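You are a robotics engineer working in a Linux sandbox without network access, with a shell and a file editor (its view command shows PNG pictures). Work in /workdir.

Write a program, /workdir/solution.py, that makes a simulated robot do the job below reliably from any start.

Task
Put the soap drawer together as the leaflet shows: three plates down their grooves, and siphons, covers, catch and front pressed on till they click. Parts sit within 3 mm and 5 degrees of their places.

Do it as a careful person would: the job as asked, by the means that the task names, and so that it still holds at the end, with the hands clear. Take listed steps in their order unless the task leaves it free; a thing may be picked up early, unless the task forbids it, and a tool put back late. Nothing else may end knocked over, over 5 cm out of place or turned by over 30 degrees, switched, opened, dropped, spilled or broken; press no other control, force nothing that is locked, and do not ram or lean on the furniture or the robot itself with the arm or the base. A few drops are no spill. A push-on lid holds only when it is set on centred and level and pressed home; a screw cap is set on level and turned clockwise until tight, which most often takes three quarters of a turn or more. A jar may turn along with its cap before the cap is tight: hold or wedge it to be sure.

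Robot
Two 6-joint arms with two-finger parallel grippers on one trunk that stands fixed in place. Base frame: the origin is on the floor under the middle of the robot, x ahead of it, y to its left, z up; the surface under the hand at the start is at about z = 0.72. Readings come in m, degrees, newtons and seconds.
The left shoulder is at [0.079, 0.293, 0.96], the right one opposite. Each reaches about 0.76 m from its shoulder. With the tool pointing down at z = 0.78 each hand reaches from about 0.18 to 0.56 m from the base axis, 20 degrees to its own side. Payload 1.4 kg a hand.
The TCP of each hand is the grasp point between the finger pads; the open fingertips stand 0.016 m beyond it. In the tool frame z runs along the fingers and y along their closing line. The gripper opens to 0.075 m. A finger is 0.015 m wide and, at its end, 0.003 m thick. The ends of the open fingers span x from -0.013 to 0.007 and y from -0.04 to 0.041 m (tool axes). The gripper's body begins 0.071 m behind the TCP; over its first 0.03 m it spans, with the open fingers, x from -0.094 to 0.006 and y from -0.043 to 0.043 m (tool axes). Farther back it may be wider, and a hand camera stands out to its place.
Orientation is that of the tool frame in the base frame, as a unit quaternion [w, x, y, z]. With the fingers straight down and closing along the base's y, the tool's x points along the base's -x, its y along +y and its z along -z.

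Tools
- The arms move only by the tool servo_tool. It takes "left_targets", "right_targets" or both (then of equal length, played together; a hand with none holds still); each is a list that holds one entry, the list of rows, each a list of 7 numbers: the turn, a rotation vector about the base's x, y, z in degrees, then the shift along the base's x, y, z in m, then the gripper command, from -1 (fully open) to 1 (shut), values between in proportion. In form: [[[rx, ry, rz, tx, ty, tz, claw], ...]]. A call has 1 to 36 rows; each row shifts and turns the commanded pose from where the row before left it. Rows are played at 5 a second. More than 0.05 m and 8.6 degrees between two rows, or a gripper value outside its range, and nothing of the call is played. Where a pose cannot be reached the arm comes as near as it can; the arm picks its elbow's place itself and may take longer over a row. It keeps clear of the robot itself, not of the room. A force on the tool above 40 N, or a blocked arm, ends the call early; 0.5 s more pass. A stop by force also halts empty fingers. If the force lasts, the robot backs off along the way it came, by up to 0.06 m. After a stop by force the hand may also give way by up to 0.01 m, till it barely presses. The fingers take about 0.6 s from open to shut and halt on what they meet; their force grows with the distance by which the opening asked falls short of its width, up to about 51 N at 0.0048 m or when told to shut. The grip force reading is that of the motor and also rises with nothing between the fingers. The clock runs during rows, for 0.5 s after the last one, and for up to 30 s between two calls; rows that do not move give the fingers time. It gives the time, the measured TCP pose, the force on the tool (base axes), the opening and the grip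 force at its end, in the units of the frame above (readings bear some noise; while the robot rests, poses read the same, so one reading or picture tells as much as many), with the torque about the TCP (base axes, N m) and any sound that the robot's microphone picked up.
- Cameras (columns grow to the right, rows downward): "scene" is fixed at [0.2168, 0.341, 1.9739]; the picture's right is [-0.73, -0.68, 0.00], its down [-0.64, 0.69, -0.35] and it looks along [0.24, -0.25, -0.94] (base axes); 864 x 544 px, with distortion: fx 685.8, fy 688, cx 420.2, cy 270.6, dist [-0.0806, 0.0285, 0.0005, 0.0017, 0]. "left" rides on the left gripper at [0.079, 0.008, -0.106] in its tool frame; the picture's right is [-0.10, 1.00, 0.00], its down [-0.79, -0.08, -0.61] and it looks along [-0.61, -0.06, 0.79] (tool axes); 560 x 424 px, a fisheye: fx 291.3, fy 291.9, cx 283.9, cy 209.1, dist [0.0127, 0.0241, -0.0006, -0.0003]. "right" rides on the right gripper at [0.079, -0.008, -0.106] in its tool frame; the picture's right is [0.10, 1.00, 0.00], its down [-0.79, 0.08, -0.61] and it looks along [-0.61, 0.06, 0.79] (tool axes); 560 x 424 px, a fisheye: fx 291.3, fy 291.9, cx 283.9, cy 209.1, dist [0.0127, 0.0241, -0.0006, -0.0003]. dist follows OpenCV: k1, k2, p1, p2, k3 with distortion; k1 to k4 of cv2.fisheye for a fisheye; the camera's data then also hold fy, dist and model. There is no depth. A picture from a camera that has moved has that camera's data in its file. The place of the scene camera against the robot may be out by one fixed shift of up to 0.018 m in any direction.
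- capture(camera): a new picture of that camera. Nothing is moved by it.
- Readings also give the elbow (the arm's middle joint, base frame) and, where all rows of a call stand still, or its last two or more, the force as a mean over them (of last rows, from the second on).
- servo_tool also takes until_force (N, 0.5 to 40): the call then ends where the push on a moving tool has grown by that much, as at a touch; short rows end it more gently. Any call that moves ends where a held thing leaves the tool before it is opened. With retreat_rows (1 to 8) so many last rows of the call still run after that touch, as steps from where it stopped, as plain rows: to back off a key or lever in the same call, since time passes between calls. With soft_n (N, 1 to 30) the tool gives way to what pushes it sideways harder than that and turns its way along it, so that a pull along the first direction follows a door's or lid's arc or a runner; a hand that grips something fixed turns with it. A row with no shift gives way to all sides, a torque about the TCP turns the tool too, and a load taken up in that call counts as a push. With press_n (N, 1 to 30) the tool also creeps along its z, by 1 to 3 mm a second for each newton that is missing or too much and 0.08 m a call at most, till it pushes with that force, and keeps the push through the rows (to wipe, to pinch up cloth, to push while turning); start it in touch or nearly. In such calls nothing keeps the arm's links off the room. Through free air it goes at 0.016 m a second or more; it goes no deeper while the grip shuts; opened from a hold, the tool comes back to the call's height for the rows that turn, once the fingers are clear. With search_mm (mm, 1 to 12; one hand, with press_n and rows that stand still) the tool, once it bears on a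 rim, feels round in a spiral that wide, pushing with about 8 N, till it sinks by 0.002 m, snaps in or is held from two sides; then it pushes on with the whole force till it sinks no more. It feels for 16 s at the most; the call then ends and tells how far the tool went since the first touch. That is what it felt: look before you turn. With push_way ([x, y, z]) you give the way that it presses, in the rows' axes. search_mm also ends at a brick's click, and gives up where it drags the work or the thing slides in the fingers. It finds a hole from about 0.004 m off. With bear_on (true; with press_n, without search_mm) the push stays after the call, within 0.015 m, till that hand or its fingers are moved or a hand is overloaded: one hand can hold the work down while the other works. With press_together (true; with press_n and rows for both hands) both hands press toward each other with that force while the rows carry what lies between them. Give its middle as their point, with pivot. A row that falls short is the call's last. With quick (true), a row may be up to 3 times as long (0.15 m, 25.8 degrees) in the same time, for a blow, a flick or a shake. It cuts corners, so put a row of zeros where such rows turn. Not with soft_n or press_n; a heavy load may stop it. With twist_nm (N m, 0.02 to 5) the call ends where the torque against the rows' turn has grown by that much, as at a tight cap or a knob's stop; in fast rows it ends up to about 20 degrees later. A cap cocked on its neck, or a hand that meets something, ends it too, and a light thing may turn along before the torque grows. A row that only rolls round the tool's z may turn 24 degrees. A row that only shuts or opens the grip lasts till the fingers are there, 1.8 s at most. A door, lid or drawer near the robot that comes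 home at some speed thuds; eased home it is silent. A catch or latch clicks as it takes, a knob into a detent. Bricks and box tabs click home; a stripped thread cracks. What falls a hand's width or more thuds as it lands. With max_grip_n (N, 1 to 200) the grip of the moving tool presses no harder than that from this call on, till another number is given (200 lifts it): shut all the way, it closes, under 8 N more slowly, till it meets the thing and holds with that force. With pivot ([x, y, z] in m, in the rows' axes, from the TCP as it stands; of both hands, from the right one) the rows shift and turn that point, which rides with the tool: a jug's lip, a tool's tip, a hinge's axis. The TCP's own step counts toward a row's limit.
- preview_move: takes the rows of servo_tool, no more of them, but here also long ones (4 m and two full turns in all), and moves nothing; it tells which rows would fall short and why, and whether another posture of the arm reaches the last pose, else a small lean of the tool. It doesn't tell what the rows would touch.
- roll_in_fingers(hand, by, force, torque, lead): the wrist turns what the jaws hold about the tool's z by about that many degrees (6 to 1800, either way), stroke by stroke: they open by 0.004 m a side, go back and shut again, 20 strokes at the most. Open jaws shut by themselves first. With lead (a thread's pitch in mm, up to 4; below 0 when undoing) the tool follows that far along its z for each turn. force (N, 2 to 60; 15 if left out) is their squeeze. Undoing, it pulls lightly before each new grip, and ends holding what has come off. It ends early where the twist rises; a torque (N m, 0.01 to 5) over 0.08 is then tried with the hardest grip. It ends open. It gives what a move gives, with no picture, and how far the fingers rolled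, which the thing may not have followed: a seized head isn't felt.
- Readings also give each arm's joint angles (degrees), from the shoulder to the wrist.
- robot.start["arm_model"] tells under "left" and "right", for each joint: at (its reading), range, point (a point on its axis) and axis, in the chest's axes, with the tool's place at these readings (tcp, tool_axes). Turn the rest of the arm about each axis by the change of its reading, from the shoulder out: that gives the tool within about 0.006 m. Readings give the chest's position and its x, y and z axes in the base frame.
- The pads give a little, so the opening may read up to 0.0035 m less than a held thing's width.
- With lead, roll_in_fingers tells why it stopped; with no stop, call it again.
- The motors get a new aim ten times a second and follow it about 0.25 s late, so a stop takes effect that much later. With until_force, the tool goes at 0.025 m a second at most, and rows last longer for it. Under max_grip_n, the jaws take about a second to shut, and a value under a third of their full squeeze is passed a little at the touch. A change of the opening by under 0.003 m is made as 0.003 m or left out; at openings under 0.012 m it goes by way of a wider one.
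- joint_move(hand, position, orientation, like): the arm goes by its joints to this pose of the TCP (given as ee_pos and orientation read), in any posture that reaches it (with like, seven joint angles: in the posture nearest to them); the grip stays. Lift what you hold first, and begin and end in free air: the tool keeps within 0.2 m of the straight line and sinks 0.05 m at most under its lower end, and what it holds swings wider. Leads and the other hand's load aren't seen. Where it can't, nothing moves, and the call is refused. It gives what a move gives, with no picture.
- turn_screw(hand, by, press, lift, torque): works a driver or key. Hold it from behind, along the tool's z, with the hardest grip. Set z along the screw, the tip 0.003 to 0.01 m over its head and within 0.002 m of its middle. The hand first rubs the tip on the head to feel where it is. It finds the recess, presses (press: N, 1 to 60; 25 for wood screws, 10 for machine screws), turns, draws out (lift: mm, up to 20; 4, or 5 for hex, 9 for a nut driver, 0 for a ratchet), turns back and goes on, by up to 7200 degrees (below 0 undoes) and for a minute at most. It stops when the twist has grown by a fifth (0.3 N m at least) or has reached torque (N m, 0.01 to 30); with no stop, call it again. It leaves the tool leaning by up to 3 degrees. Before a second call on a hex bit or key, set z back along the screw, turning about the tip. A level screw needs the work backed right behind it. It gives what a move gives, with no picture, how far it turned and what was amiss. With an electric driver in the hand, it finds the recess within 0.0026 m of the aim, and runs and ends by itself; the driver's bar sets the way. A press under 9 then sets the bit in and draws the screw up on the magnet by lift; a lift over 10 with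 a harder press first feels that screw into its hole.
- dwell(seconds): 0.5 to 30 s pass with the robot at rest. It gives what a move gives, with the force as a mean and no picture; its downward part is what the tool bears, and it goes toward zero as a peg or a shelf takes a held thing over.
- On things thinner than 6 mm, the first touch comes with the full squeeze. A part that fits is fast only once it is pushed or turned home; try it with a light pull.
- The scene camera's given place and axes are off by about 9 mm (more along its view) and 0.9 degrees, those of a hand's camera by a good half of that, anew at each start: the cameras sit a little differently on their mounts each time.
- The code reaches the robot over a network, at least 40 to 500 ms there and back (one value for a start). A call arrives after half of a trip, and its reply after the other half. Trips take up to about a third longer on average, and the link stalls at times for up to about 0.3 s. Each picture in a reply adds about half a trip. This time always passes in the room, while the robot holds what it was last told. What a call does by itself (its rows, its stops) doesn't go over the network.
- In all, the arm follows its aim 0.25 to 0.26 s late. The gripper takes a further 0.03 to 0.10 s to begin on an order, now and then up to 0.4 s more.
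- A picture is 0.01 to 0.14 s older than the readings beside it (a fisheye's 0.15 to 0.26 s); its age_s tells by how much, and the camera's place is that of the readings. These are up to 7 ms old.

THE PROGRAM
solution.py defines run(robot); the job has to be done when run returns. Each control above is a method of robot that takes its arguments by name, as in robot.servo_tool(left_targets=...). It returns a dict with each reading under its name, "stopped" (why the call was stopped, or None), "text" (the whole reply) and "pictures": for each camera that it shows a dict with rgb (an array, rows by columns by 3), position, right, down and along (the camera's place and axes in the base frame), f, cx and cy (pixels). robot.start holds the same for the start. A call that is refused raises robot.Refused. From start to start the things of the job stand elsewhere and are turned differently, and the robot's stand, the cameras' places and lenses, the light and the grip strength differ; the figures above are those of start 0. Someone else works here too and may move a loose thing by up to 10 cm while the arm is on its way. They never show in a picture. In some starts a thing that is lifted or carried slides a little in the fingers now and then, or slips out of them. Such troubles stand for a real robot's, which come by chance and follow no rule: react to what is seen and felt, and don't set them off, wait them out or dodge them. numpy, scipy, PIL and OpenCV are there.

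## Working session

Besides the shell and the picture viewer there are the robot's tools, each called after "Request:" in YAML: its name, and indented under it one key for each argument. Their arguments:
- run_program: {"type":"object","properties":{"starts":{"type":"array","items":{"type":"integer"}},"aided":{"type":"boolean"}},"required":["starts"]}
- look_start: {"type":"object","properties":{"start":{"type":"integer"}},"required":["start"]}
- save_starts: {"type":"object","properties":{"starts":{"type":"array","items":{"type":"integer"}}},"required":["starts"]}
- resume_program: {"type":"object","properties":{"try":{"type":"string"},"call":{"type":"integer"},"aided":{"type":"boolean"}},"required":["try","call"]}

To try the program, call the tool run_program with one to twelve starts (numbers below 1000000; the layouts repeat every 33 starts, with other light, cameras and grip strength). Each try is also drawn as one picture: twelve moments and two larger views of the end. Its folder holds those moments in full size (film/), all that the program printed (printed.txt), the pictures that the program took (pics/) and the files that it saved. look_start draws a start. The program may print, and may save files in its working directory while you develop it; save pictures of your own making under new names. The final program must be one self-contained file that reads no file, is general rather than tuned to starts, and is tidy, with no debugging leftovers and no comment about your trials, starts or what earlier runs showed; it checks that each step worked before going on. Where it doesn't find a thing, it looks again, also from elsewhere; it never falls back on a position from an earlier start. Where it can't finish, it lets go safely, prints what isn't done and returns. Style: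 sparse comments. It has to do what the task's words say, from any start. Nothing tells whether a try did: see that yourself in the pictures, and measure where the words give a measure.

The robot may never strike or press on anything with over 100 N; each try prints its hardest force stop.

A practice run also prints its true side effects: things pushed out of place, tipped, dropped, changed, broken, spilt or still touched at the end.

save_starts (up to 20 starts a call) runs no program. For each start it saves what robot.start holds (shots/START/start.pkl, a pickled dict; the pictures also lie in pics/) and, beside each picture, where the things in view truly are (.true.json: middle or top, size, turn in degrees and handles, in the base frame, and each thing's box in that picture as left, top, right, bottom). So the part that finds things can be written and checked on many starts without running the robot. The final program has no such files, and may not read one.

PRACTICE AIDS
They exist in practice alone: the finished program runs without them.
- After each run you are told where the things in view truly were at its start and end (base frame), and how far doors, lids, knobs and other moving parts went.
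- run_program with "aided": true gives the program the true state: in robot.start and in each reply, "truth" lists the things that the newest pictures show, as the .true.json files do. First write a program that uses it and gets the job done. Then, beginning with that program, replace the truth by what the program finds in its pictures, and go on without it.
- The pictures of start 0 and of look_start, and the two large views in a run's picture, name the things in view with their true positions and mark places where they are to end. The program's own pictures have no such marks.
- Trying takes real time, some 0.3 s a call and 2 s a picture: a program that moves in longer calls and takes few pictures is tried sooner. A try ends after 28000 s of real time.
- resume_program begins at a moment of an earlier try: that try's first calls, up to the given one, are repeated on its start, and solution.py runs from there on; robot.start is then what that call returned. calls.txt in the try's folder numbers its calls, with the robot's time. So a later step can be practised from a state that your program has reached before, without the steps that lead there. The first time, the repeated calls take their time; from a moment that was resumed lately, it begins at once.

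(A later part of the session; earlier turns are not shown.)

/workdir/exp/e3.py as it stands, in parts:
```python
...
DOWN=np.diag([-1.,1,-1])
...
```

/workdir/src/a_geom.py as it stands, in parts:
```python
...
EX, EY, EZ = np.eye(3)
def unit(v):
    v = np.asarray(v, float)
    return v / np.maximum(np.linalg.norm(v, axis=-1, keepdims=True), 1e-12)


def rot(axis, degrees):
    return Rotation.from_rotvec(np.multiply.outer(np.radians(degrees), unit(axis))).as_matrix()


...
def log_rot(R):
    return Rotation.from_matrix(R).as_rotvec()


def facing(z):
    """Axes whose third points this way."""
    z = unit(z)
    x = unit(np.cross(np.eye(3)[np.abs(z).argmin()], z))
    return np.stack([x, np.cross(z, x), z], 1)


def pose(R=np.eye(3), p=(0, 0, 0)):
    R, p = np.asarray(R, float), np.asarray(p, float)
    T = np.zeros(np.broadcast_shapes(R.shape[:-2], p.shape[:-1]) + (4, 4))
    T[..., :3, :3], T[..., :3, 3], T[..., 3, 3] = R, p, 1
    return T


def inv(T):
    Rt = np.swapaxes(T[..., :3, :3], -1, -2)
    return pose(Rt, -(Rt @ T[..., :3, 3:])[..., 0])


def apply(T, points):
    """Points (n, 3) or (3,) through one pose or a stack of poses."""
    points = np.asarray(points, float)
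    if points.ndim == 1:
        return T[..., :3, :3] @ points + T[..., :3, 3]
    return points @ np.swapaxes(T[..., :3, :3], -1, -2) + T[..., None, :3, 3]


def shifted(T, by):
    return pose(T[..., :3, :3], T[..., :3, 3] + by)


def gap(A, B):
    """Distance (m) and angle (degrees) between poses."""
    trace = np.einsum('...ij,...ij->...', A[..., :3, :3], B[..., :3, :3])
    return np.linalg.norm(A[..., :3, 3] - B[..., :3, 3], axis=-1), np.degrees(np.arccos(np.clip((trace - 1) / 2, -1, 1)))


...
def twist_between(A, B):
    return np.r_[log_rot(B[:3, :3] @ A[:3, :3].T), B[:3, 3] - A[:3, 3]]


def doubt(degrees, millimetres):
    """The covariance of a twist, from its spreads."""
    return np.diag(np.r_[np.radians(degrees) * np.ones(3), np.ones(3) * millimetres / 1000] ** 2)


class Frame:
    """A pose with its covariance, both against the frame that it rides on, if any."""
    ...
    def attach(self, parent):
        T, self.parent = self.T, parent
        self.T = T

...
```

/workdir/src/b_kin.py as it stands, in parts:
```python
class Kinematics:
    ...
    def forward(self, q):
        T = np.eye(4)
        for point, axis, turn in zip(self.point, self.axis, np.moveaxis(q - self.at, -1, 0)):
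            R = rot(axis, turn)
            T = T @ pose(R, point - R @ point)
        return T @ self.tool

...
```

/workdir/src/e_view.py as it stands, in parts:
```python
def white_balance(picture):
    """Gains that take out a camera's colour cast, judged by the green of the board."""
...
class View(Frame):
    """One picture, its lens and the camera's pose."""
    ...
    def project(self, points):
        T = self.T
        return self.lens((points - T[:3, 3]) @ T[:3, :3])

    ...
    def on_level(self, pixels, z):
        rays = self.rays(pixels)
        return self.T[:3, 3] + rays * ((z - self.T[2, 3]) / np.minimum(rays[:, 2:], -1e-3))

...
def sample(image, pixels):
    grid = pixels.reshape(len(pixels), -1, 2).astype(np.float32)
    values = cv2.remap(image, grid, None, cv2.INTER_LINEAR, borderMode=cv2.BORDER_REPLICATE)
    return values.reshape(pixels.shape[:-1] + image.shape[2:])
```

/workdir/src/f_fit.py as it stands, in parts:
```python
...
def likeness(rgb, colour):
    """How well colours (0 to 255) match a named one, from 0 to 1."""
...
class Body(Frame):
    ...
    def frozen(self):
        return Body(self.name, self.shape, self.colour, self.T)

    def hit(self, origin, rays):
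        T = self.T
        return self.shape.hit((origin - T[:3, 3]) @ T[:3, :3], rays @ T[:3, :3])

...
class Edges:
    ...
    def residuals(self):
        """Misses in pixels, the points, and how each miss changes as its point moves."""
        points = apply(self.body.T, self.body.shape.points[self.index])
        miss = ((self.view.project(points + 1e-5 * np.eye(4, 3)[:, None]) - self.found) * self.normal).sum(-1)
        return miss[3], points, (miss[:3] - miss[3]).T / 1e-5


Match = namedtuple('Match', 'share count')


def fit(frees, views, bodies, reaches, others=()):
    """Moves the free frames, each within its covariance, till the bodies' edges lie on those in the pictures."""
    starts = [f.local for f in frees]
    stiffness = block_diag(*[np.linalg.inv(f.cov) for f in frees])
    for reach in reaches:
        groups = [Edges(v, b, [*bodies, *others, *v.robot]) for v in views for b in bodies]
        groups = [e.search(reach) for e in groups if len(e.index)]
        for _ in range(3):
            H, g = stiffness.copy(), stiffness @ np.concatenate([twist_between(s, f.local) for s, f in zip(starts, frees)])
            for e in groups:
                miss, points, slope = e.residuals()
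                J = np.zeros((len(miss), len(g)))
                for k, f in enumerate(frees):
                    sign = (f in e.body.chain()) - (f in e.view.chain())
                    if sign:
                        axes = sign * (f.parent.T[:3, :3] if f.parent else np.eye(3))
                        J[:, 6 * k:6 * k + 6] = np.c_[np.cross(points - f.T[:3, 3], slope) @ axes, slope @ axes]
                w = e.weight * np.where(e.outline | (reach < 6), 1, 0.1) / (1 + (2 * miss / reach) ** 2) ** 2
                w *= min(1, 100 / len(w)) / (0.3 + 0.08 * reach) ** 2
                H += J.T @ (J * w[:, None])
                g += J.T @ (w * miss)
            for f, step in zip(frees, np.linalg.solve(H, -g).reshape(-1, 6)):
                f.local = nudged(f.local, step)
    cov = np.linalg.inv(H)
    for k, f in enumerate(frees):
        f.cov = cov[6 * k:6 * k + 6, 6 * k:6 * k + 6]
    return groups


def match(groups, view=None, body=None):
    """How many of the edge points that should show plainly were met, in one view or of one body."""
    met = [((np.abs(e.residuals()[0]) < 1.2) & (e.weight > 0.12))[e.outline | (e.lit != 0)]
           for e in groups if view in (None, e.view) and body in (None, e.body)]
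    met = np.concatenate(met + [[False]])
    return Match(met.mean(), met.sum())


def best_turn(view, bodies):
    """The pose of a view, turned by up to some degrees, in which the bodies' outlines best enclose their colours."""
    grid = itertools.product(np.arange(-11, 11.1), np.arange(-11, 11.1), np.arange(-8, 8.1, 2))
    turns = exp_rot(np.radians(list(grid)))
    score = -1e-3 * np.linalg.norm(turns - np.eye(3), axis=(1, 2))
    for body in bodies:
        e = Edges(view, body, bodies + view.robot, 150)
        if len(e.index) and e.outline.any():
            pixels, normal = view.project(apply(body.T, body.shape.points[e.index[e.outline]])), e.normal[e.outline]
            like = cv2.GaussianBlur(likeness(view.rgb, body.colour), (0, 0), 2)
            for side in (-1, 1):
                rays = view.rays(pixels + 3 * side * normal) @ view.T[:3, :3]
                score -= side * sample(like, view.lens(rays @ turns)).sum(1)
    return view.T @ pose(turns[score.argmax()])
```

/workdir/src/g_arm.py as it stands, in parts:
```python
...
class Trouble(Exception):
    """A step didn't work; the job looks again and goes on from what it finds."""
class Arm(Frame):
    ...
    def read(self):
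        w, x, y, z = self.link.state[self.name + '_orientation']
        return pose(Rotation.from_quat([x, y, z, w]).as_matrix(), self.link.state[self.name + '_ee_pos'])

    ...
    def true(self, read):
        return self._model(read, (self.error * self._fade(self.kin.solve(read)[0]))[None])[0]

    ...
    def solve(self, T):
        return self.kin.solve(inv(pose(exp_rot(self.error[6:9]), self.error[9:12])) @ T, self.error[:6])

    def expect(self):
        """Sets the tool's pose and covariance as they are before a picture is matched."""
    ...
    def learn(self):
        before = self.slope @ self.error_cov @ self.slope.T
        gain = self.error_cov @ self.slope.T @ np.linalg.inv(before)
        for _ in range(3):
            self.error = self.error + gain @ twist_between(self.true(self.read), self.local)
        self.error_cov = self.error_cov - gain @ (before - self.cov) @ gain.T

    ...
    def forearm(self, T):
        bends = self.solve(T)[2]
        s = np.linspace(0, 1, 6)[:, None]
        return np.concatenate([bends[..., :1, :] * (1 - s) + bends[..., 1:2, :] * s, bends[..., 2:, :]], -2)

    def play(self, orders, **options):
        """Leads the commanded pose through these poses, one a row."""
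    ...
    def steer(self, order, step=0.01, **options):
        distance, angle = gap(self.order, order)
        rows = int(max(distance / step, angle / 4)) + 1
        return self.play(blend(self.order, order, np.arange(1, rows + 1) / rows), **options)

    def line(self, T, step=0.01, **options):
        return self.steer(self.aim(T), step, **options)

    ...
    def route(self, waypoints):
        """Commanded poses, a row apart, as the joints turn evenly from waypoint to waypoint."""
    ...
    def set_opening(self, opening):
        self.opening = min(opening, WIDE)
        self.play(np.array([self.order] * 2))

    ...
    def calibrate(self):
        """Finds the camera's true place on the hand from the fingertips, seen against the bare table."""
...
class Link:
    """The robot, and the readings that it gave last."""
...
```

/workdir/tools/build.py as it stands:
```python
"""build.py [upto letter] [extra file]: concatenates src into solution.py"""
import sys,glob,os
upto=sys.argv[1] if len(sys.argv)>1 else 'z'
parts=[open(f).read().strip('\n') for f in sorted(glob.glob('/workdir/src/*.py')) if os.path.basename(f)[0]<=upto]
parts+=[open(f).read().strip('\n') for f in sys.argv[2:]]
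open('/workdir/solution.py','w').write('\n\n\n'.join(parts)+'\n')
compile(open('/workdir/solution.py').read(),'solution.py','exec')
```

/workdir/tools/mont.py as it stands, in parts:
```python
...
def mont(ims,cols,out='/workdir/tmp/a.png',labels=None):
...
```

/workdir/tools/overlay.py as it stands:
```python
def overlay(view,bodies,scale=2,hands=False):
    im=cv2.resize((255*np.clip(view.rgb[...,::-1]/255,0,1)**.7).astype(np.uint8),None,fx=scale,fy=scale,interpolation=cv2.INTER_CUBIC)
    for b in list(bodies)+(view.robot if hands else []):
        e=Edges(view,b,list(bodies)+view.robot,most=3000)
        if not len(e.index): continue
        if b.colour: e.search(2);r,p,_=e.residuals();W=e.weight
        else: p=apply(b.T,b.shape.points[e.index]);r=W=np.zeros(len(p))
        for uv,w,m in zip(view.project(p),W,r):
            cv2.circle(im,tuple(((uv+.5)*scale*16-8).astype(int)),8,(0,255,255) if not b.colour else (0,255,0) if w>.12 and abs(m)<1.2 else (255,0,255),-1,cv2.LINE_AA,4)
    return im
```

```bash
cd /workdir && cat > src/h_kit.py <<'E'
TABLE, BOARD_TOP = 0.72, 0.728
TILTS = np.arange(-180, 180, 7.5)
Grasp = namedtuple('Grasp', 'pose width cost')


def opening_for(width):
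    return np.minimum(width + 0.018, WIDE)


class Kind:
    """A shape with its grasps. A pinch is an axis to close along, a point (mm), the width there (mm) and a cost."""

    def __init__(self, shape, pinches, rests, travel, top, spins=1):
        self.shape, self.travel, self.top = shape, travel / 1000, np.array(top) / 1000
        self.spins = pose(rot(EZ, np.arange(spins) * 180 / spins))
        self.rests = [rot(axis, tilt) for axis, tilts in rests for tilt in tilts]
        grasps, widths, costs = [], [], []
        for (axis, point, width, cost), sign, (depth, extra) in itertools.product(pinches, (1, -1), ((5, 0), (8, 0.2), (11.5, 1))):
            z = rot(axis, TILTS) @ (EX if axis[2] else -EZ)
            y = np.broadcast_to(sign * axis, z.shape)
            grasps.append(pose(np.stack([np.cross(y, z), y, z], -1), np.array(point) / 1000) @ pose(p=-EZ * depth / 1000))
            widths += [width / 1000] * len(z)
            costs += [cost + extra] * len(z)
        grasps, widths, costs = np.concatenate(grasps), np.array(widths), np.array(costs)
        # Nothing of the part but the pinched faces may touch the hand.
        local = apply(inv(grasps), shape.points[::len(shape.points) // 500 + 1])
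        beside = np.abs(local[..., 1]) - widths[:, None] / 2
        blade = np.stack([local[..., 0], np.full_like(beside, 0.003), local[..., 2]], -1)
        in_blade = FINGERS[0].distance(blade.reshape(-1, 3)).reshape(beside.shape) < 0.0015
        in_palm = PALM.distance(local.reshape(-1, 3)).reshape(beside.shape) < 0.005
        free = ~((in_blade & (beside > 0.0004)) | in_palm).any(1)
        self.grasps = Grasp(grasps[free], widths[free], costs[free])

    def grasp(self, index):
        return Grasp(*(field[index] for field in self.grasps))


class Part(Body):
    def __init__(self, name, kind, colour, seat):
        super().__init__(name, kind.shape, colour)
        self.kind, self.seat = kind, pose(p=np.array(seat) / 1000)
        self.clicked = kind.shape is PLATE
        self.astray = False


def make_parts():
    """The parts in the leaflet's order, each with its place in the drawer (mm)."""
    plate = Kind(PLATE, [(EY, (0, 0, 57), 28, 0), (EX, (0, 0, 56), 5, 0.2)]
                 + [(EX, (0, y, z), 3.2, 0.5) for y in (-28, 28) for z in (8, 36)],
                 [(EY, (-89, 89))], 45, (0, 0, 64))
    siphon = Kind(SIPHON, [(EY, (0, 0, z), 17, 0) for z in (9, 20, 49)], [(EY, (0, 82, 102))], 34.5, (0, 0, 56.5), spins=12)
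    cover = Kind(COVER, [(EY, (-1.5, 0, 20), 26, 0), (EX, (-1.5, 0, 20), 5, 0.2)]
                 + [(EY, (x, 0, 8), 55, 0.5) for x in (-32, 32)] + [(EZ, (x, 0, 7.5), 2.5, 0.8) for x in (-41, 39)],
                 [(EY, (0, 160, -160)), (EX, (132, -132))], 6.3, (-1.5, 0, 25))
    catch = Kind(CATCH, [(EY, (x, 0, z), 18.7, abs(x) / 10) for x in (-3, 0, 3) for z in (7, 13, 20)]
                 + [(EY, (-2, 0, 24), 18.7, 0.4), (EX, (0, 0, 16), 14.6, 0.3), (EX, (0, 0, 7), 14.6, 0.3)],
                 [(EY, (0, 90, -90)), (EX, (90, -90))], 14, (-5.5, 0, 31))
    front = Kind(FRONT, [(EX, (0, 0, 60), 10, 0)] + [(EX, (0, y, z), 10, 2) for y in (-67, 67) for z in (20, 38, 56)]
                 + [(EZ, (0, y, 34), 68, 2 + abs(y) / 60) for y in (-62, -20, 0, 20, 62)],
                 [(EY, (0, 90, -105, -90))], 43, (0, 0, 68))
    return [Part('orange lint comb', plate, 'orange', (GROOVES[2], 27.5, 3)),
            Part('grey divider', plate, 'grey', (GROOVES[1], 27.5, 3)),
            Part('blue liquid gate', plate, 'blue', (GROOVES[0], 27.5, 3)),
            Part('back siphon', siphon, 'blue', (POSTS[1], -37, 3)),
            Part('front siphon', siphon, 'blue', (POSTS[0], -37, 3)),
            Part('yellow cover', cover, 'yellow', (POSTS[1] - 20, -37, 41.7)),
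            Part('pink cover', cover, 'pink', (POSTS[0] - 20, -37, 41.7)),
            Part('red catch', catch, 'red', (106, 27, 36)),
            Part('teal front', front, 'teal', (-107.5, 0, 0))]
E
cat > src/i_bench.py <<'E'
class Patch:
    """A picture's surroundings of a point: 1 where a body's colour shows, -1 where not, 0 where that tells nothing."""

    def __init__(self, view, body, point, others):
        self.shape, eye = body.shape, view.T[:3, 3]
        self.T, self.range = pose(facing(point - eye), eye), np.linalg.norm(point - eye)
        self.cell = self.shape.radius / 20
        self.half = 38 + int(0.02 / self.cell)
        grid = np.mgrid[-self.half:self.half + 1, -self.half:self.half + 1].T.reshape(-1, 2)
        rays = np.c_[grid * self.cell, np.full(len(grid), self.range)] @ self.T[:3, :3].T
        pixels = view.project(eye + rays)
        telling = view.inside(pixels)
        for other in [*others, *view.robot]:
            if other is not body:
                telling &= other.hit(eye, rays) > (1e9 if other.colour == body.colour else 1 - self.shape.radius / self.range)
        evidence = telling * (2 * likeness(sample(view.rgb, pixels), body.colour) - 1)
        self.evidence = np.float32(evidence).reshape(2 * self.half + 1, -1)

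    def cells(self, points):
        local = apply(inv(self.T), points)
        return local[:, :2] / local[:, 2:] * self.range / self.cell

    def silhouette(self, T, half):
        mask = np.zeros((6 * half + 3,) * 2, np.float32)
        for value, pieces in ((1, self.shape.pieces), (0, self.shape.holes)):
            for piece in pieces:
                corners = np.int32(16 * (3 * (self.cells(apply(T, piece)) + half) + 1))
                cv2.fillConvexPoly(mask, cv2.convexHull(corners), value, shift=4)
        return cv2.resize(mask, (2 * half + 1,) * 2, interpolation=cv2.INTER_AREA)

    def best(self, R):
        """The score of the shape, so turned, at its best place, and the ray to its middle there."""
        mask = self.silhouette(pose(R, apply(self.T, EZ * self.range) - R @ self.shape.middle), 24)
        _, score, _, at = cv2.minMaxLoc(cv2.matchTemplate(self.evidence, mask, cv2.TM_CCORR))
        return score, unit(self.T[:3, :3] @ np.r_[(np.array(at) + 24 - self.half) * self.cell, self.range])

    def score(self, T):
        """The evidence within the shape's outline, and the most that it could be."""
        inside = self.silhouette(T, self.half) * self.evidence
        return inside.sum(), np.abs(inside).sum()


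class Bench:
    """What is known of the things on the table, and the looking that keeps it true."""

    def __init__(self, link):
        self.link, self.arms, self.parts = link, link.arms, make_parts()
        self.board, self.drawer = Body('board', BOARD, 'green'), Body('drawer', DRAWER, 'white')
        self.racks = [Body('rack', RACK, 'wood', pose(p=(x / 1000, y / 1000, 0)), self.board) for x, y in RACKS]
        self.fixtures = [Body('peg', PEG, 'wood', pose(p=(x / 1000, y / 1000, 0)), self.board) for x, y in PEGS] + self.racks
        self.slab = Body('board', SLAB, None, np.eye(4), self.board)
        self.surroundings = Body('leaflet and laundry', SURROUNDINGS, None, np.eye(4), self.board)
        self.scene = None

    def things(self):
        return [body for body in [self.drawer, *self.parts] if body.local is not None]

    def held(self, arm):
        return next((part for part in self.parts if part.parent is arm), None)

    def level(self, point):
        return BOARD_TOP if self.slab.distance(np.array([[*point[:2], BOARD_TOP]]))[0] < 0.003 else TABLE

    def overview(self):
        picture = self.link.picture('scene')
        view = View(picture, white_balance(picture))
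        view.robot = [body.frozen() for arm in self.arms for body in arm.bodies()]
        if self.scene:
            view.local = self.scene.local
        else:
            self.find_board(view)
        self.scene = view
        return view

    def find_board(self, view):
        mask = cv2.morphologyEx(np.uint8(likeness(view.rgb, 'green') > 0.5), cv2.MORPH_OPEN, np.ones((3, 3)))
        outlines = cv2.findContours(mask, cv2.RETR_EXTERNAL, cv2.CHAIN_APPROX_SIMPLE)[0]
        if outlines:
            points = view.on_level(max(outlines, key=cv2.contourArea)[:, 0], BOARD_TOP)
            middle, (a, b), yaw = cv2.minAreaRect(np.float32(points[:, :2]))
            self.board.local = pose(rot(EZ, (yaw + 90 * (a > b) + 90) % 180 - 90), (*middle, BOARD_TOP))
            view.cov = doubt(0.9, 12)
        if not outlines or match(fit([view], [view], [self.board], [8, 5, 3, 2])).share < 0.4:
            raise Trouble('the work board is not in sight')

    def spots(self, view, body):
        """Where a view has patches of a body's colour that nothing else explains, the likeliest first."""
        mask = likeness(view.rgb, body.colour) > 0.5
        mask[0, 0] = True
        pixels, eye = np.argwhere(mask)[:, ::-1], view.T[:3, 3]
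        points = view.on_level(pixels, BOARD_TOP + 0.012)
        keep = (points[:, 0] > 0.17) & (np.abs(points[:, 1]) < 0.65) & (apply(inv(self.board.T), points)[:, 0] < 0.18)
        if body.colour in ('white', 'grey'):
            keep &= self.slab.distance(points) < (0.02 if body is self.drawer else 0.2)
        for other in [self.surroundings, *view.robot, *self.things()]:
            if other is not body and other.colour in (None, body.colour, body.colour.replace('grey', 'white')):
                keep[keep] = np.isinf(other.hit(eye, points[keep] - eye))
        mask[mask] = keep
        _, _, stats, middles = cv2.connectedComponentsWithStats(cv2.morphologyEx(np.uint8(mask), cv2.MORPH_OPEN, np.ones((3, 3))))
        points = view.on_level(np.nan_to_num(middles), BOARD_TOP + 0.012)
        size = stats[:, 4] * (np.linalg.norm(points - eye, axis=1) / view.focal[0] / body.shape.radius) ** 2
        return [points[k] for k in np.argsort(np.abs(np.log(size + 1e-9))) if k and 0.08 < size[k] < 6][:3]

    def search(self, body, rests, point, views, guesses=()):
        """The pose near a point that best explains the views, with its score; or None."""
        others = self.things() + self.fixtures
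        patches = [Patch(view, body, point, others) for view in views]
        ranked = []
        for R in (R for rest in rests for R in rot(EZ, np.arange(0, 360, 12)) @ rest):
            scores, rays = zip(*(patch.best(R) for patch in patches))
            height = self.level(point) - ((body.shape.corners - body.shape.middle) @ R[2]).min()
            across = [max(s, 1) * (np.eye(3) - np.outer(r, r)) for s, r in zip(scores, rays)] + [30 * np.outer(EZ, EZ)]
            middle = np.linalg.solve(sum(across), sum(A @ p for A, p in zip(across, [p.T[:3, 3] for p in patches] + [EZ * height])))
            ranked.append((sum(scores), pose(R, middle - R @ body.shape.middle)))
        poses = list(guesses)
        for _, T in sorted(ranked, key=lambda r: -r[0]):
            axes = slice(2, 3) if body.shape is SIPHON else slice(0, 3)
            if len(poses) < 8 and all((T * kept)[:3, axes].sum(0).min() < 0.8 for kept in poses):
                poses.append(T)
        best, others = None, [o for o in others if o is not body]
        span = max(view.focal[0] * body.shape.radius / patch.range for view, patch in zip(views, patches))
        for T in poses:
            trial = Body(body.name, body.shape, body.colour, T)
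            trial.cov = doubt([5, 5, 10], 6) if len(views) > 1 else doubt([0.5, 0.5, 10], np.array([6, 6, 0.5]))
            share = match(fit([trial], views, [trial], np.geomspace(max(3, span / 8), 2, 5), others)).share
            score, most = np.sum([patch.score(trial.T) for patch in patches], 0)
            if score > max(0.4 * most, 30) and share > 0.25 and (best is None or score * (1 + share) > best[0]):
                best = score * (1 + share), trial.T
        return best

    def locate(self, body, views):
        """Looks for a body all over the first view, with the help of the others."""
        rests = [np.eye(3)] if body is self.drawer else body.kind.rests
        found = []
        if body.shape is PLATE:
            found = [self.search(body, [], apply(rack.T, PLATE.middle), views, [rack.T]) for rack in self.racks]
        if not any(found):
            found = [self.search(body, rests, point, views) for point in self.spots(views[0], body)]
        if any(found):
            body.parent, body.local, body.cov = None, max(filter(None, found), key=lambda f: f[0])[1], doubt(2, 2)
        return any(found)

    def look(self, *arms, at=None):
        """Takes the hands' pictures and brings the hands and what they show into agreement with them."""
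        self.link.call('dwell', seconds=0.5)
        views = [arm.view() for arm in arms]
        self.drawer.cov = self.drawer.cov + (doubt([0.1, 0.1, 2], np.array([3, 3, 0.1])) if any(a.touched for a in arms)
                                             else doubt([0.03, 0.03, 0.2], np.array([0.4, 0.4, 0.05])))
        for part in self.parts:
            part.cov = part.cov + (doubt(1.5, 1.5) if part is at or part.parent in arms else doubt(0.1, 0.1))
        for arm in arms:
            arm.expect()
        groups = self.settle(arms, views)
        for arm, view in zip(arms, views):
            arm.learn()
            view.attach(None)
            view.robot = [body.frozen() for body in view.robot]
        return views, groups

    def settle(self, arms, views):
        things = [thing for thing in self.things() if thing.parent in (None, self.drawer, *arms)]
        before = [(frame, frame.local, frame.cov) for frame in [*arms, *things]]
        rough = max(np.trace(arm.cov[:3, :3]) for arm in arms) > np.radians(2.5) ** 2
        for part in self.parts:
            part.astray = False
        for _ in range(4):
            for frame, local, cov in before:
                frame.local, frame.cov = local, cov
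            anchors = [self.board] + [thing for thing in things if thing.parent not in arms]
            guesses = {arm: best_turn(view, anchors) @ inv(arm.camera) for arm, view in zip(arms, views) if rough}
            groups = fit([*arms, *things], views, [self.board, *things], [24, 20, 16] * rough + [12, 8, 5, 3, 2], self.fixtures, guesses)
            firm = [match([e for e in groups if e.view is view and e.body in anchors]) for view in views]
            if any(m.due > 80 and m.share < 0.45 for m in firm):
                if rough:
                    break
                rough = True
                continue
            matches = [match([e for e in groups if e.body is thing]) for thing in things]
            astray = [thing for thing, m in zip(things, matches) if m.due > 25 and m.share < 0.25]
            if not astray:
                return groups
            for thing in astray:
                thing.astray = True
                things.remove(thing)
        for frame, local, cov in before:
            frame.local, frame.cov = local, cov
        raise Trouble("the hands' pictures don't show what they should")
E
python3 - <<'E'
p='/workdir/src/f_fit.py';s=open(p).read()
s=s.replace("Match = namedtuple('Match', 'share count')","Match = namedtuple('Match', 'share due')")
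s=s.replace("def fit(frees, views, bodies, reaches, others=()):","def fit(frees, views, bodies, reaches, others=(), guesses=None):")
s=s.replace('''    stiffness = block_diag''','''    for frame, local in (guesses or {}).items():
        frame.local = local
    stiffness = block_diag''')
a=s.index('def match');b=s.index('def best_turn')
s=s[:a]+'''def match(groups):
    """How many edge points should show plainly, and the share of them that do."""
    met = [((np.abs(e.residuals()[0]) < 1.2) & (e.weight > 0.12))[e.outline | (e.lit != 0)] for e in groups]
    met = np.concatenate(met + [[False]])
    return Match(met.mean(), len(met))


'''+s[b:]
open(p,'w').write(s)
p='/workdir/src/a_geom.py';s=open(p).read()
s=s.replace("np.ones(3) * millimetres / 1000]","np.ones(3) * millimetres / 1000]")
open(p,'w').write(s)
p='/workdir/src/i_bench.py';s=open(p).read()
import re
s=re.sub(r'np\.array\((\[[0-9., ]+\])\)\)',r'\1)',s)
s=s.replace("rough = max(np.trace(arm.cov[:3, :3]) for arm in arms) > np.radians(2.5) ** 2","rough = any(np.trace(arm.cov[:3, :3]) > np.radians(2.5) ** 2 for arm in arms)")
open(p,'w').write(s)
E
cat > src/j_plan.py <<'E'
BACK = pose(p=(0, 0, -0.035))
HALF_BACK = pose(p=(0, 0, -0.014))
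Step = namedtuple('Step', 'arm grasp place')


def clearance(points, room, obstacles, floor=TABLE):
    """For each set of points, the least distance to the obstacles beyond the room that each point needs."""
    flat = points.reshape(-1, 3)
    least = np.minimum(flat[:, 2] - floor, 0.09)
    for body in obstacles:
        corners = apply(body.T, body.shape.corners)
        near = np.flatnonzero(flat[:, 2] < corners[:, 2].max() + least)
        for k in (1, 0):
            near = near[(flat[near, k] > corners[:, k].min() - least[near]) & (flat[near, k] < corners[:, k].max() + least[near])]
        if len(near):
            least[near] = np.minimum(least[near], body.distance(flat[near]))
    return (least.reshape(points.shape[:-1]) - room).min(-1)


def strain(room):
    return np.where(room > 1, 8 / (np.maximum(room, 1) + 1), np.inf)


def tightness(clear):
    return np.where(clear > 0, 0.002 / (np.maximum(clear, 0) + 0.0012), np.inf)


class Planner:
    """Chooses grasps, hand-overs, viewpoints and ways through free air."""

    def __init__(self, bench):
        self.bench = bench
        self.random = np.random.default_rng(0)

    def obstacles(self, without=None):
        bench = self.bench
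        standing = [thing for thing in bench.things() if thing is not without and thing.parent not in bench.arms]
        return standing + [bench.slab, bench.surroundings, *bench.fixtures] * (bench.board.local is not None)

    def rival(self, arm):
        """The other arm with its load."""
        return arm.other.bodies() + [part for part in self.bench.parts if part.parent is arm.other]

    def free(self, arm, tools, obstacles, loaded=True):
        """The clearance of the hand, its load and the forearm at each of these poses."""
        points, room = arm.points(arm.width)
        load = self.bench.held(arm)
        if load and loaded:
            some = load.shape.points[::len(load.shape.points) // 120 + 1]
            points, room = np.vstack([points, apply(load.local, some)]), np.r_[room, np.full(len(some), 0.002)]
        return np.minimum(clearance(apply(tools, points), room, obstacles), clearance(arm.forearm(tools), 0.045, obstacles))

    def way(self, arm, goal, obstacles):
        """Waypoints to a pose that keep clear of the obstacles, or None."""
        start = arm.T
        options = [[]]
        for rise in (0.04, 0.09, 0.15):
            first, last = (shifted(T, EZ * rise - EX * rise * (T[0, 3] > 0.45) / 2) for T in (start, goal))
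            options += [[first], [last], [first, last]]
        middle = (arm.solve(start)[0] + arm.solve(goal)[0]) / 2
        for spread in np.linspace(5, 30, 40):
            via = arm.kin.forward(middle + self.random.normal(0, spread, 6))
            options += [[via], [shifted(start, EZ * 0.04), via, shifted(goal, EZ * 0.04)]]
        ends = self.free(arm, np.array([start, goal]), obstacles)
        best, best_margin = None, -0.012
        for option in options:
            stops = np.array([start, *option, goal])
            q, room, _ = arm.solve(stops)
            if room[1:-1].min(initial=1) <= 0:
                continue
            tools = arm.kin.forward(np.vstack([np.linspace(a, b, int(np.abs(b - a).max() / 2) + 4) for a, b in zip(q, q[1:])]))
            tools = goal @ inv(tools[-1]) @ tools
            distance, angle = gap(tools[1:], tools[:-1])
            gone = np.r_[0, np.cumsum(distance + angle / 1000)]
            wanted = np.minimum(0.02, np.minimum(ends[0] + 0.25 * gone, ends[1] + 0.25 * (gone[-1] - gone)) - 0.002)
            clear = self.free(arm, tools, obstacles)
            margin = (clear - wanted).min()
            if margin > best_margin and clear.min() > min(0.004, ends.min() - 0.002):
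                best, best_margin = stops[1:], margin
                if margin > 0:
                    break
        return best

    def vantage(self, arm, points, distance, across=None, lowest=0, avoid=()):
        """A pose from which the hand's camera sees these points, if it can at right angles to another line of sight."""
        uniform, count, target = self.random.uniform, 20000, points.mean(0)
        R = rot(EZ, uniform(-180, 180, count)) @ rot(EY, uniform(0, 80, count)) @ rot(EZ, uniform(-180, 180, count)) @ DOWN
        sights = unit(np.c_[uniform(-0.65, 0.65, count), uniform(-0.5, -0.15, count), np.ones(count)])
        ways, ranges = np.einsum('nij,nj->ni', R @ arm.camera[:3, :3], sights), distance * uniform(1, 2, count)
        tools = pose(R, target - ways * ranges[:, None] - R @ arm.camera[:3, 3])
        q, room, _ = arm.solve(tools)
        cost = (2 * ranges / distance + strain(room - 3) + np.abs(q - arm.solve(arm.T)[0]).max(1) / 120
                + 3 * np.abs(ways[:, 2] + 0.72) + np.abs(sights[:, 0]) + np.where(tools[:, 2, 3] < lowest, np.inf, 0))
        if across is not None:
            cost += 3 * np.abs(unit(ways[:, :2]) @ unit(across[:2]))
        index = np.argsort(cost)[:min(600, np.isfinite(cost).sum())]
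        index = index[(self.free(arm, tools[index], self.obstacles()) > 0.02)
                      & (self.free(arm, tools[index], [*self.rival(arm), *avoid]) > 0.02)][:40]
        blocking = self.obstacles() + arm.other.bodies()
        for k in index:
            eye = apply(tools[k], arm.camera[:3, 3])
            bodies = [body for body in blocking if body.distance(points).max() > 0.002] + arm.hand(Frame(tools[k]), arm.width)
            cost[k] += 5 * np.any([body.hit(eye, points - eye) < 0.98 for body in bodies], 0).mean()
        return tools[index[cost[index].argmin()]] if len(index) else None

    def rate(self, arm, part, place, grasps, rise, slack=0.0):
        """For each grasp of a part at a place, its cost and the best of the part's equal poses there."""
        places = place @ part.kind.spins
        tools = places[:, None] @ grasps.pose
        cost = strain(np.min([arm.solve(T)[1] for T in (tools, shifted(tools, EZ * rise), tools @ BACK)], 0) + 2000 * slack)
        obstacles = self.obstacles(part)
        for move, width in ((np.eye(4), opening_for(grasps.width)), (np.eye(4), grasps.width),
                            (HALF_BACK, opening_for(grasps.width)), (BACK, opening_for(grasps.width))):
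            spin, index = np.nonzero(np.isfinite(cost))
            if len(index):
                points, room = arm.points(width[index])
                cost[spin, index] += tightness(clearance(apply(tools[spin, index] @ move, points), room - slack, obstacles)) / 2
        return cost, tools, places

    def picks(self, arm, part):
        cost, _, places = self.rate(arm, part, part.T, part.kind.grasps, 0.04)
        return cost.min(0) + part.kind.grasps.cost, places[cost.argmin(0)]

    def insertions(self, arm, part, grasps, slack=0.0):
        cost, tools, places = self.rate(arm, part, self.bench.drawer.T @ part.seat, grasps, part.kind.travel + 0.02, slack)
        lean = np.linalg.norm(unit(arm.solve(tools)[2][..., 2, :] - tools[..., :3, 3])[..., :2], axis=-1)
        cost += 3 * lean ** 2
        return cost.min(0) + 3 * grasps.cost, places[cost.argmin(0)]

    def apart(self, giver, given, taken):
        """The clearance between the hands for one grasp of the giver and many of the taker."""
        taker, clear = giver.other, []
        for given_move, given_width, taken_move, taken_width in (
                (np.eye(4), given.width, np.eye(4), opening_for(taken.width)), (np.eye(4), given.width, np.eye(4), taken.width),
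                (np.eye(4), given.width, HALF_BACK, opening_for(taken.width)),
                (np.eye(4), opening_for(given.width), np.eye(4), taken.width), (HALF_BACK, opening_for(given.width), np.eye(4), taken.width)):
            points, room = taker.points(taken_width)
            hand = giver.hand(Frame(given.pose @ given_move), given_width)
            clear.append(clearance(apply(taken.pose @ taken_move, points), 1.5 * room, hand, -1))
        return np.min(clear, 0)

    def meeting(self, giver, part, given, taken):
        """Where both hands can hold the part by these grasps, with the cost of that place."""
        count, taker = 6000, giver.other
        R = Rotation.random(count, self.random).as_matrix()
        middles = self.random.uniform([0.27, -0.12, 0.79], [0.42, 0.12, 0.95], (count, 3))
        places = pose(R, middles - R @ part.shape.middle)
        cost = 8 * (middles[:, 2] - 0.79) + 10 * np.abs(middles[:, 0] - 0.32)
        for arm, grasp in ((giver, given), (taker, taken)):
            for move in (np.eye(4), BACK @ BACK):
                index = np.flatnonzero(np.isfinite(cost))
                cost[index] += strain(arm.solve(places[index] @ grasp.pose @ move)[1] - 4) / 2
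        index = np.argsort(cost)[:min(200, np.isfinite(cost).sum())]
        for arm, grasp in ((giver, given), (taker, taken)):
            if len(index):
                index = index[self.free(arm, places[index] @ grasp.pose, self.obstacles(part), loaded=False) > 0.025]
        for k in index:
            load = apply(places[k], part.shape.points[::5])
            limbs = taker.limbs(places[k] @ taken.pose)
            if min(clearance(load, 0.025, self.obstacles(part)), self.free(giver, places[k] @ given.pose, limbs, loaded=False) - 0.02) > 0:
                return cost[k], places[k]
        return np.inf, None

    def onward(self, part, giver, given, ends, relays=0):
        """The cheapest hand-overs from one grasp to the part's seat, as their cost and their steps."""
        taker, grasps = giver.other, part.kind.grasps
        cost = (grasps.cost + self.random.uniform(0, 1, len(grasps.cost)) if relays else ends[taker][0]).copy()
        cost[grasps.pose[:, :3, 2] @ given.pose[:3, 2] > 0.5] = np.inf
        index = np.argsort(cost)[:min(300, np.isfinite(cost).sum())]
        best = np.inf, []
        if len(index):
            cost[index] += 2 * tightness(self.apart(giver, given, part.kind.grasp(index)))
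            found = 0
            for k in sorted(index[np.isfinite(cost[index])], key=lambda k: cost[k])[:20]:
                taken = part.kind.grasp(k)
                extra, place = self.meeting(giver, part, given, taken)
                if place is not None:
                    rest, steps = self.onward(part, taker, taken, ends) if relays else (0, [Step(taker, taken, ends[taker][1][k])])
                    best = min(best, (4 + cost[k] + extra + rest, [Step(taker, taken, place)] + steps), key=lambda b: b[0])
                    found += np.isfinite(rest)
                    if found > 2:
                        break
        return best

    def plan(self, part):
        """Steps that bring a part to its seat: its pick if it lies, any hand-overs, and last the insertion."""
        ends = {arm: self.insertions(arm, part, part.kind.grasps) for arm in self.bench.arms}
        plans, starts = [], []
        if part.parent:
            arm, grasp = part.parent, Grasp(inv(part.local), part.parent.width, part.grip_cost)
            cost, places = self.insertions(arm, part, Grasp(*(np.array([field]) for field in grasp)), slack=0.002)
            plans.append((cost[0] - 3, [Step(arm, grasp, places[0])]))
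            starts.append((0, arm, grasp, []))
        else:
            for arm in self.bench.arms:
                cost, places = self.picks(arm, part)
                k = (cost + ends[arm][0]).argmin()
                plans.append((cost[k] + ends[arm][0][k], [Step(arm, part.kind.grasp(k), P[k]) for P in (places, ends[arm][1])]))
                for _ in range(14):
                    k = cost.argmin()
                    if np.isfinite(cost[k]):
                        grasp = part.kind.grasp(k)
                        starts.append((cost[k], arm, grasp, [Step(arm, grasp, places[k])]))
                        distance, angle = gap(part.kind.grasps.pose, grasp.pose)
                        cost[(distance < 0.008) & (angle < 20)] = np.inf
        least = min(cost.min() for cost, _ in ends.values())
        for relays in (0, 1):
            for cost, arm, grasp, steps in sorted(starts, key=lambda s: s[0])[:28 - 22 * relays]:
                if cost + least + 6 * (relays + 1) < min(plan[0] for plan in plans):
                    rest, more = self.onward(part, arm, grasp, ends, relays)
                    plans.append((cost + rest, steps + more))
        cost, steps = min(plans, key=lambda plan: plan[0])
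        return steps if np.isfinite(cost) else None
E
cat > src/k_job.py <<'E'
class Job:
    def __init__(self, robot):
        self.link = Link(robot)
        self.bench = Bench(self.link)
        self.planner = Planner(self.bench)
        self.arms, self.parts, self.drawer = self.link.arms, self.bench.parts, self.bench.drawer

    def travel(self, arm, goal, insist=True):
        planner = self.planner
        way = planner.way(arm, goal, planner.obstacles() + planner.rival(arm))
        if way is None and insist:
            self.rest(arm.other)
            way = planner.way(arm, goal, planner.obstacles() + planner.rival(arm))
        if way is None:
            raise Trouble(f'the {arm.name} hand has no clear way')
        if arm.play(arm.route(way)):
            raise Trouble(f'the {arm.name} arm was stopped on its way')

    def rest(self, arm):
        self.travel(arm, pose(rot(EZ, 50 * arm.side) @ DOWN, (0.2, 0.52 * arm.side, 0.93)), insist=False)

    def observe(self, arm, points, distance, **wishes):
        goal = self.planner.vantage(arm, points, distance, **wishes)
        if goal is not None:
            self.travel(arm, goal, insist=False)
        return goal is not None

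    def survey(self):
        bench = self.bench
        for arm in self.arms:
            for x, y in ((0.27, 0.28), (0.28, 0.15), (0.25, 0.4)):
                self.travel(arm, pose(rot(EY, 22) @ DOWN, (x, y * arm.side, 0.81)))
                if arm.calibrate():
                    break
            self.rest(arm)
        views = [bench.overview()]
        if not bench.locate(self.drawer, views):
            raise Trouble('the drawer is not in sight')
        for arm in self.arms:
            points, across = apply(bench.board.T, box(-0.12, 0.02, 0.06 * arm.side, 0.26 * arm.side, 0.02, 0.02)), None
            for _ in range(2):
                self.observe(arm, points, 0.27, across=across, lowest=0.86)
                if across is None:
                    arm.gain = white_balance(self.link.picture(arm.name))
                views += bench.look(arm)[0]
                across = points.mean(0) - views[-1].T[:3, 3]
            self.rest(arm)
        for part in self.parts:
            bench.locate(part, views)
        return views
E
cat > exp/dbg.py <<'E'
import pickle,os,time,sys
np.set_printoptions(precision=1,suppress=True,linewidth=200)
E
cat tools/overlay.py >> exp/dbg.py
cat >> exp/dbg.py <<'E'
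N=[0];T0=time.time()
def fmt(T): return f'{T[:3,3]*1e3} {np.degrees(log_rot(T[:3,:3]))}'
def say(*a): print(f'[{N[0]}|{time.time()-T0:.0f}]',*a)
_call=Link.call
def call(self,tool,**k):
    N[0]+=1
    r=_call(self,tool,**k)
    extra=[l for l in r['text'].split('\n') if not l.startswith(('clock','left_','right_','chest','left joints','right joints'))] if tool!='capture' else []
    if extra: say(tool,extra)
    return r
Link.call=call
_look=Bench.look
def look(self,*arms,**k):
    os.makedirs('ov',exist_ok=True)
    before=[a.T for a in arms];t=time.process_time()
    _settle=self.settle
    def settle(arms,views):
        robot,self.link.robot=self.link.robot,None;del self.settle
        state=self.link.state;self.link.state={k:v for k,v in state.items() if k!='pictures'}
        try:
            D=dict(n=N[0],board=self.board.local,arms={a.name:dict(local=a.local,cov=a.cov,camera=a.camera,gain=a.gain,error=a.error,error_cov=a.error_cov,seen_at=a.seen_at,order=a.order,opening=a.opening) for a in self.arms},state=self.link.state,
              things={b.name:(b.local,b.cov,b.parent and b.parent.name) for b in self.things()},looking=[a.name for a in arms],scene=self.scene.local,clicked={p.name:p.clicked for p in self.parts})
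            pickle.dump(D,open(f'ov/{N[0]:04d}.pkl','wb'))
        finally: self.link.robot=robot;self.link.state=state
        try: return _settle(arms,views)
        finally:
            for a,v in zip(arms,views): cv2.imwrite(f'ov/{N[0]:04d}_{a.name}.jpg',overlay(v,[self.board]+self.things()))
    self.settle=settle
    views,groups=_look(self,*arms,**k)
    for a,v,b in zip(arms,views,before):
        d=twist_between(b,a.T)
        say('look',a.name,'moved',d[3:]*1e3,np.degrees(d[:3]),' '.join(f'{e.body.name.split()[-1][:4]}:{m.share:.2f}/{m.due}' for e in groups if e.view is v for m in [match([e])] if m.due>15),[p.name for p in self.parts if p.astray] or '',f'{time.process_time()-t:.1f}s')
    return views,groups
Bench.look=look
E
cat > exp/e4.py <<'E'
def run(robot):
    job=Job(robot);c=[a.camera for a in job.arms]
    views=job.survey()
    for a,b in zip(job.arms,c): say('mount',(a.camera-b)[:3,3]*1e3,a.error[:6],a.error[9:12]*1e3)
    B=job.bench
    say('board',fmt(B.board.T))
    for b in B.things(): say(b.name,fmt(inv(B.board.T)@b.T),apply(inv(B.board.T),b.middle)*1e3)
    pickle.dump({b.name:b.T for b in B.things()+[B.board]},open('poses.pkl','wb'))
    for i,v in enumerate(views): cv2.imwrite(f'ov/s{i}.jpg',overlay(v,[B.board]+B.things(),hands=True))
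    a=job.arms[0];a.set_opening(0)
    T=pose(rot(EY,-30)@DOWN,(.36,.1,.78));job.travel(a,T)
    a.line(shifted(T,-EZ*.06),.004,until_force=8);log=[]
    q0=a.kin.solve(a.read)[0];F=a.kin.forward
    J=np.array([twist_between(F(q0),F(q0+d*.01)) for d in np.eye(6)]).T/np.radians(.01)
    for f in [(0,0,-5),(0,0,-10),(0,0,-15),(0,0,-15),(0,0,-15),(0,0,-20),(0,4,-20),(0,-4,-20),(0,0,-20),(6,0,-20),(-4,0,-20),(0,0,-10),(0,0,-3)]:
        q=q0+np.degrees(J.T@np.r_[0,0,0,f]/[200,200,200,20,20,20])
        a.steer(F(q),.005);s=job.link.state
        say(f,'dq',(q-a.kin.solve(a.read)[0]).round(2).tolist(),'tau',(-J.T@np.r_[s['left_moment'],a.force]).round(2).tolist(),a.force,fmt(a.read))
    a.line(T)
E
python3 tools/build.py z exp/dbg.py exp/e4.py
```

```text
(no output)
```

Request:
run_program:
  starts: [0]
  aided: true

```text
start 0: the program crashed; ended at 55 s after 32 calls; force stops 0; side effects: none; picture: runs/006_start0/film.png
truly, at the start (base frame, m): blue liquid gate middle [0.507, -0.1, 0.76], turned -90.0 degrees; grey divider middle [0.507, -0.212, 0.76], turned -90.0 degrees; orange lint comb middle [0.565, -0.155, 0.76], turned -90.0 degrees; blue siphon cap middle [0.65, 0.149, 0.74], turned -106.0 degrees; pink well cover middle [0.477, 0.185, 0.74], turned -90.0 degrees; blue siphon cap middle [0.519, 0.361, 0.74], turned -96.0 degrees; yellow well cover middle [0.477, 0.273, 0.74], turned -90.0 degrees; red stop catch middle [0.472, 0.362, 0.735], turned -72.0 degrees; teal drawer front middle [0.449, -0.136, 0.739], turned 103.0 degrees; white soap drawer middle [0.542, 0.05, 0.753], turned -90.0 degrees; green work board middle [0.58, 0.05, 0.731], turned -90.0 degrees; yellow t-shirt middle [0.566, -0.432, 0.752], its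 own corners (two of the hem, then the upper outer ends) [[0.57, -0.511, 0.721], [0.562, -0.439, 0.721], [0.664, -0.383, 0.721], [0.489, -0.487, 0.721]], the middle of its top edge [0.588, -0.348, 0.725], 20% lying open
truly, at the end (base frame, m): blue liquid gate middle [0.507, -0.1, 0.76], turned -90.0 degrees; grey divider middle [0.507, -0.212, 0.76], turned -90.0 degrees; orange lint comb middle [0.565, -0.155, 0.76], turned -90.0 degrees; blue siphon cap middle [0.65, 0.149, 0.74], turned -106.0 degrees; pink well cover middle [0.477, 0.185, 0.74], turned -90.0 degrees; blue siphon cap middle [0.519, 0.361, 0.74], turned -96.0 degrees; yellow well cover middle [0.477, 0.273, 0.74], turned -90.0 degrees; red stop catch middle [0.472, 0.362, 0.735], turned -72.0 degrees; teal drawer front middle [0.449, -0.136, 0.739], turned 103.0 degrees; white soap drawer middle [0.542, 0.05, 0.753], turned -90.0 degrees; green work board middle [0.58, 0.05, 0.731], turned -90.0 degrees; yellow t-shirt middle [0.566, -0.432, 0.752], its own corners (two of the hem, then the upper outer ends) [[0.57, -0.511, 0.721], [0.562, -0.439, 0.721], [0.664, -0.383, 0.721], [0.489, -0.487, 0.721]], the middle of its top edge [0.588, -0.348, 0.725], 20% lying open
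[22|33] look left moved [  7.8 -43.6   4.3] [ 0.6 -2.7 -0.9] boar:0.66/176 draw:0.80/502  0.3s
[23|37] servo_tool ["left hand out of reach, approached as far as the arm can: row 20 (row 20: the arm would meet the robot's body; short by 0.005 m and 2.0 degrees)"]
[24|38] servo_tool ["left hand out of reach, approached as far as the arm can: row 1 (row 1: the arm would meet the robot's body; short by 0.013 m and 7.0 degrees)"]
[26|40] look left moved [-0.3 -1.9 -2.4] [-1.  -0.7 -0.6] boar:0.51/47  0.0s
[27|41] servo_tool ["left hand out of reach, approached as far as the arm can: row 3 (row 3: the arm would meet the robot's body; short by 0.005 m and 3.0 degrees)"]
Traceback (most recent call last):
  File "solution.py", line 1311, in run
    views=job.survey()
  File "solution.py", line 1253, in survey
    views += bench.look(arm)[0]
             ~~~~~~~~~~^^^^^
  File "solution.py", line 1301, in look
    views,groups=_look(self,*arms,**k)
                 ~~~~~^^^^^^^^^^^^^^^^
  File "solution.py", line 957, in look
    groups = self.settle(arms, views)
  File "solution.py", line 1297, in settle
    try: return _settle(arms,views)
                ~~~~~~~^^^^^^^^^^^^
  File "solution.py", line 991, in settle
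    raise Trouble("the hands' pictures don't show what they should")
<run_path>.Trouble: the hands' pictures don't show what they should
```

```bash
cd /workdir && wc -l src/* solution.py; ls runs/006_start0/ov; python3 - <<'E'
import pickle,glob
for f in sorted(glob.glob('runs/006_start0/ov/*.pkl')):
    s=pickle.load(open(f,'rb'))['state'];print(f,s['left_joint angles'],s['left_ee_pos'],s['right_joint angles'],s['right_ee_pos'])
import sys;sys.path.insert(0,'tools');from mont import *
mont([cv2.resize(cv2.imread(f),None,fx=.6,fy=.6,interpolation=cv2.INTER_AREA) for f in sorted(glob.glob('runs/006_start0/ov/*.jpg'))]+[cv2.imread('runs/006_start0/film.png')[:540,:660]],2)
E
```

```text
   109 src/a_geom.py
    54 src/b_kin.py
    74 src/c_shape.py
    37 src/d_parts.py
    60 src/e_view.py
   159 src/f_fit.py
   226 src/g_arm.py
    69 src/h_kit.py
   187 src/i_bench.py
   213 src/j_plan.py
    50 src/k_job.py
  1327 solution.py
  2565 total
0022.pkl
0022_left.jpg
0026.pkl
0026_left.jpg
0032.pkl
0032_right.jpg
runs/006_start0/ov/0022.pkl [51.8, 43.0, 0.0, 109.3, 57.1, 153.7, -63.1] [0.373, 0.172, 0.876] [-56.5, 8.2, 0.0, 107.4, 64.5, 90.1, -6.4] [0.1998, -0.5199, 0.9294]
runs/006_start0/ov/0026.pkl [17.9, 27.3, 0.0, 129.8, 61.0, 111.8, -34.5] [0.2078, 0.3414, 0.842] [-56.5, 8.2, 0.0, 107.4, 64.5, 90.1, -6.4] [0.1998, -0.5199, 0.9294]
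runs/006_start0/ov/0032.pkl [17.9, 27.3, 0.0, 129.8, 61.0, 111.8, -34.5] [0.2078, 0.3414, 0.842] [53.8, 48.4, 0.0, 104.0, 62.0, 155.0, -87.7] [0.3876, -0.1392, 0.8607]
```

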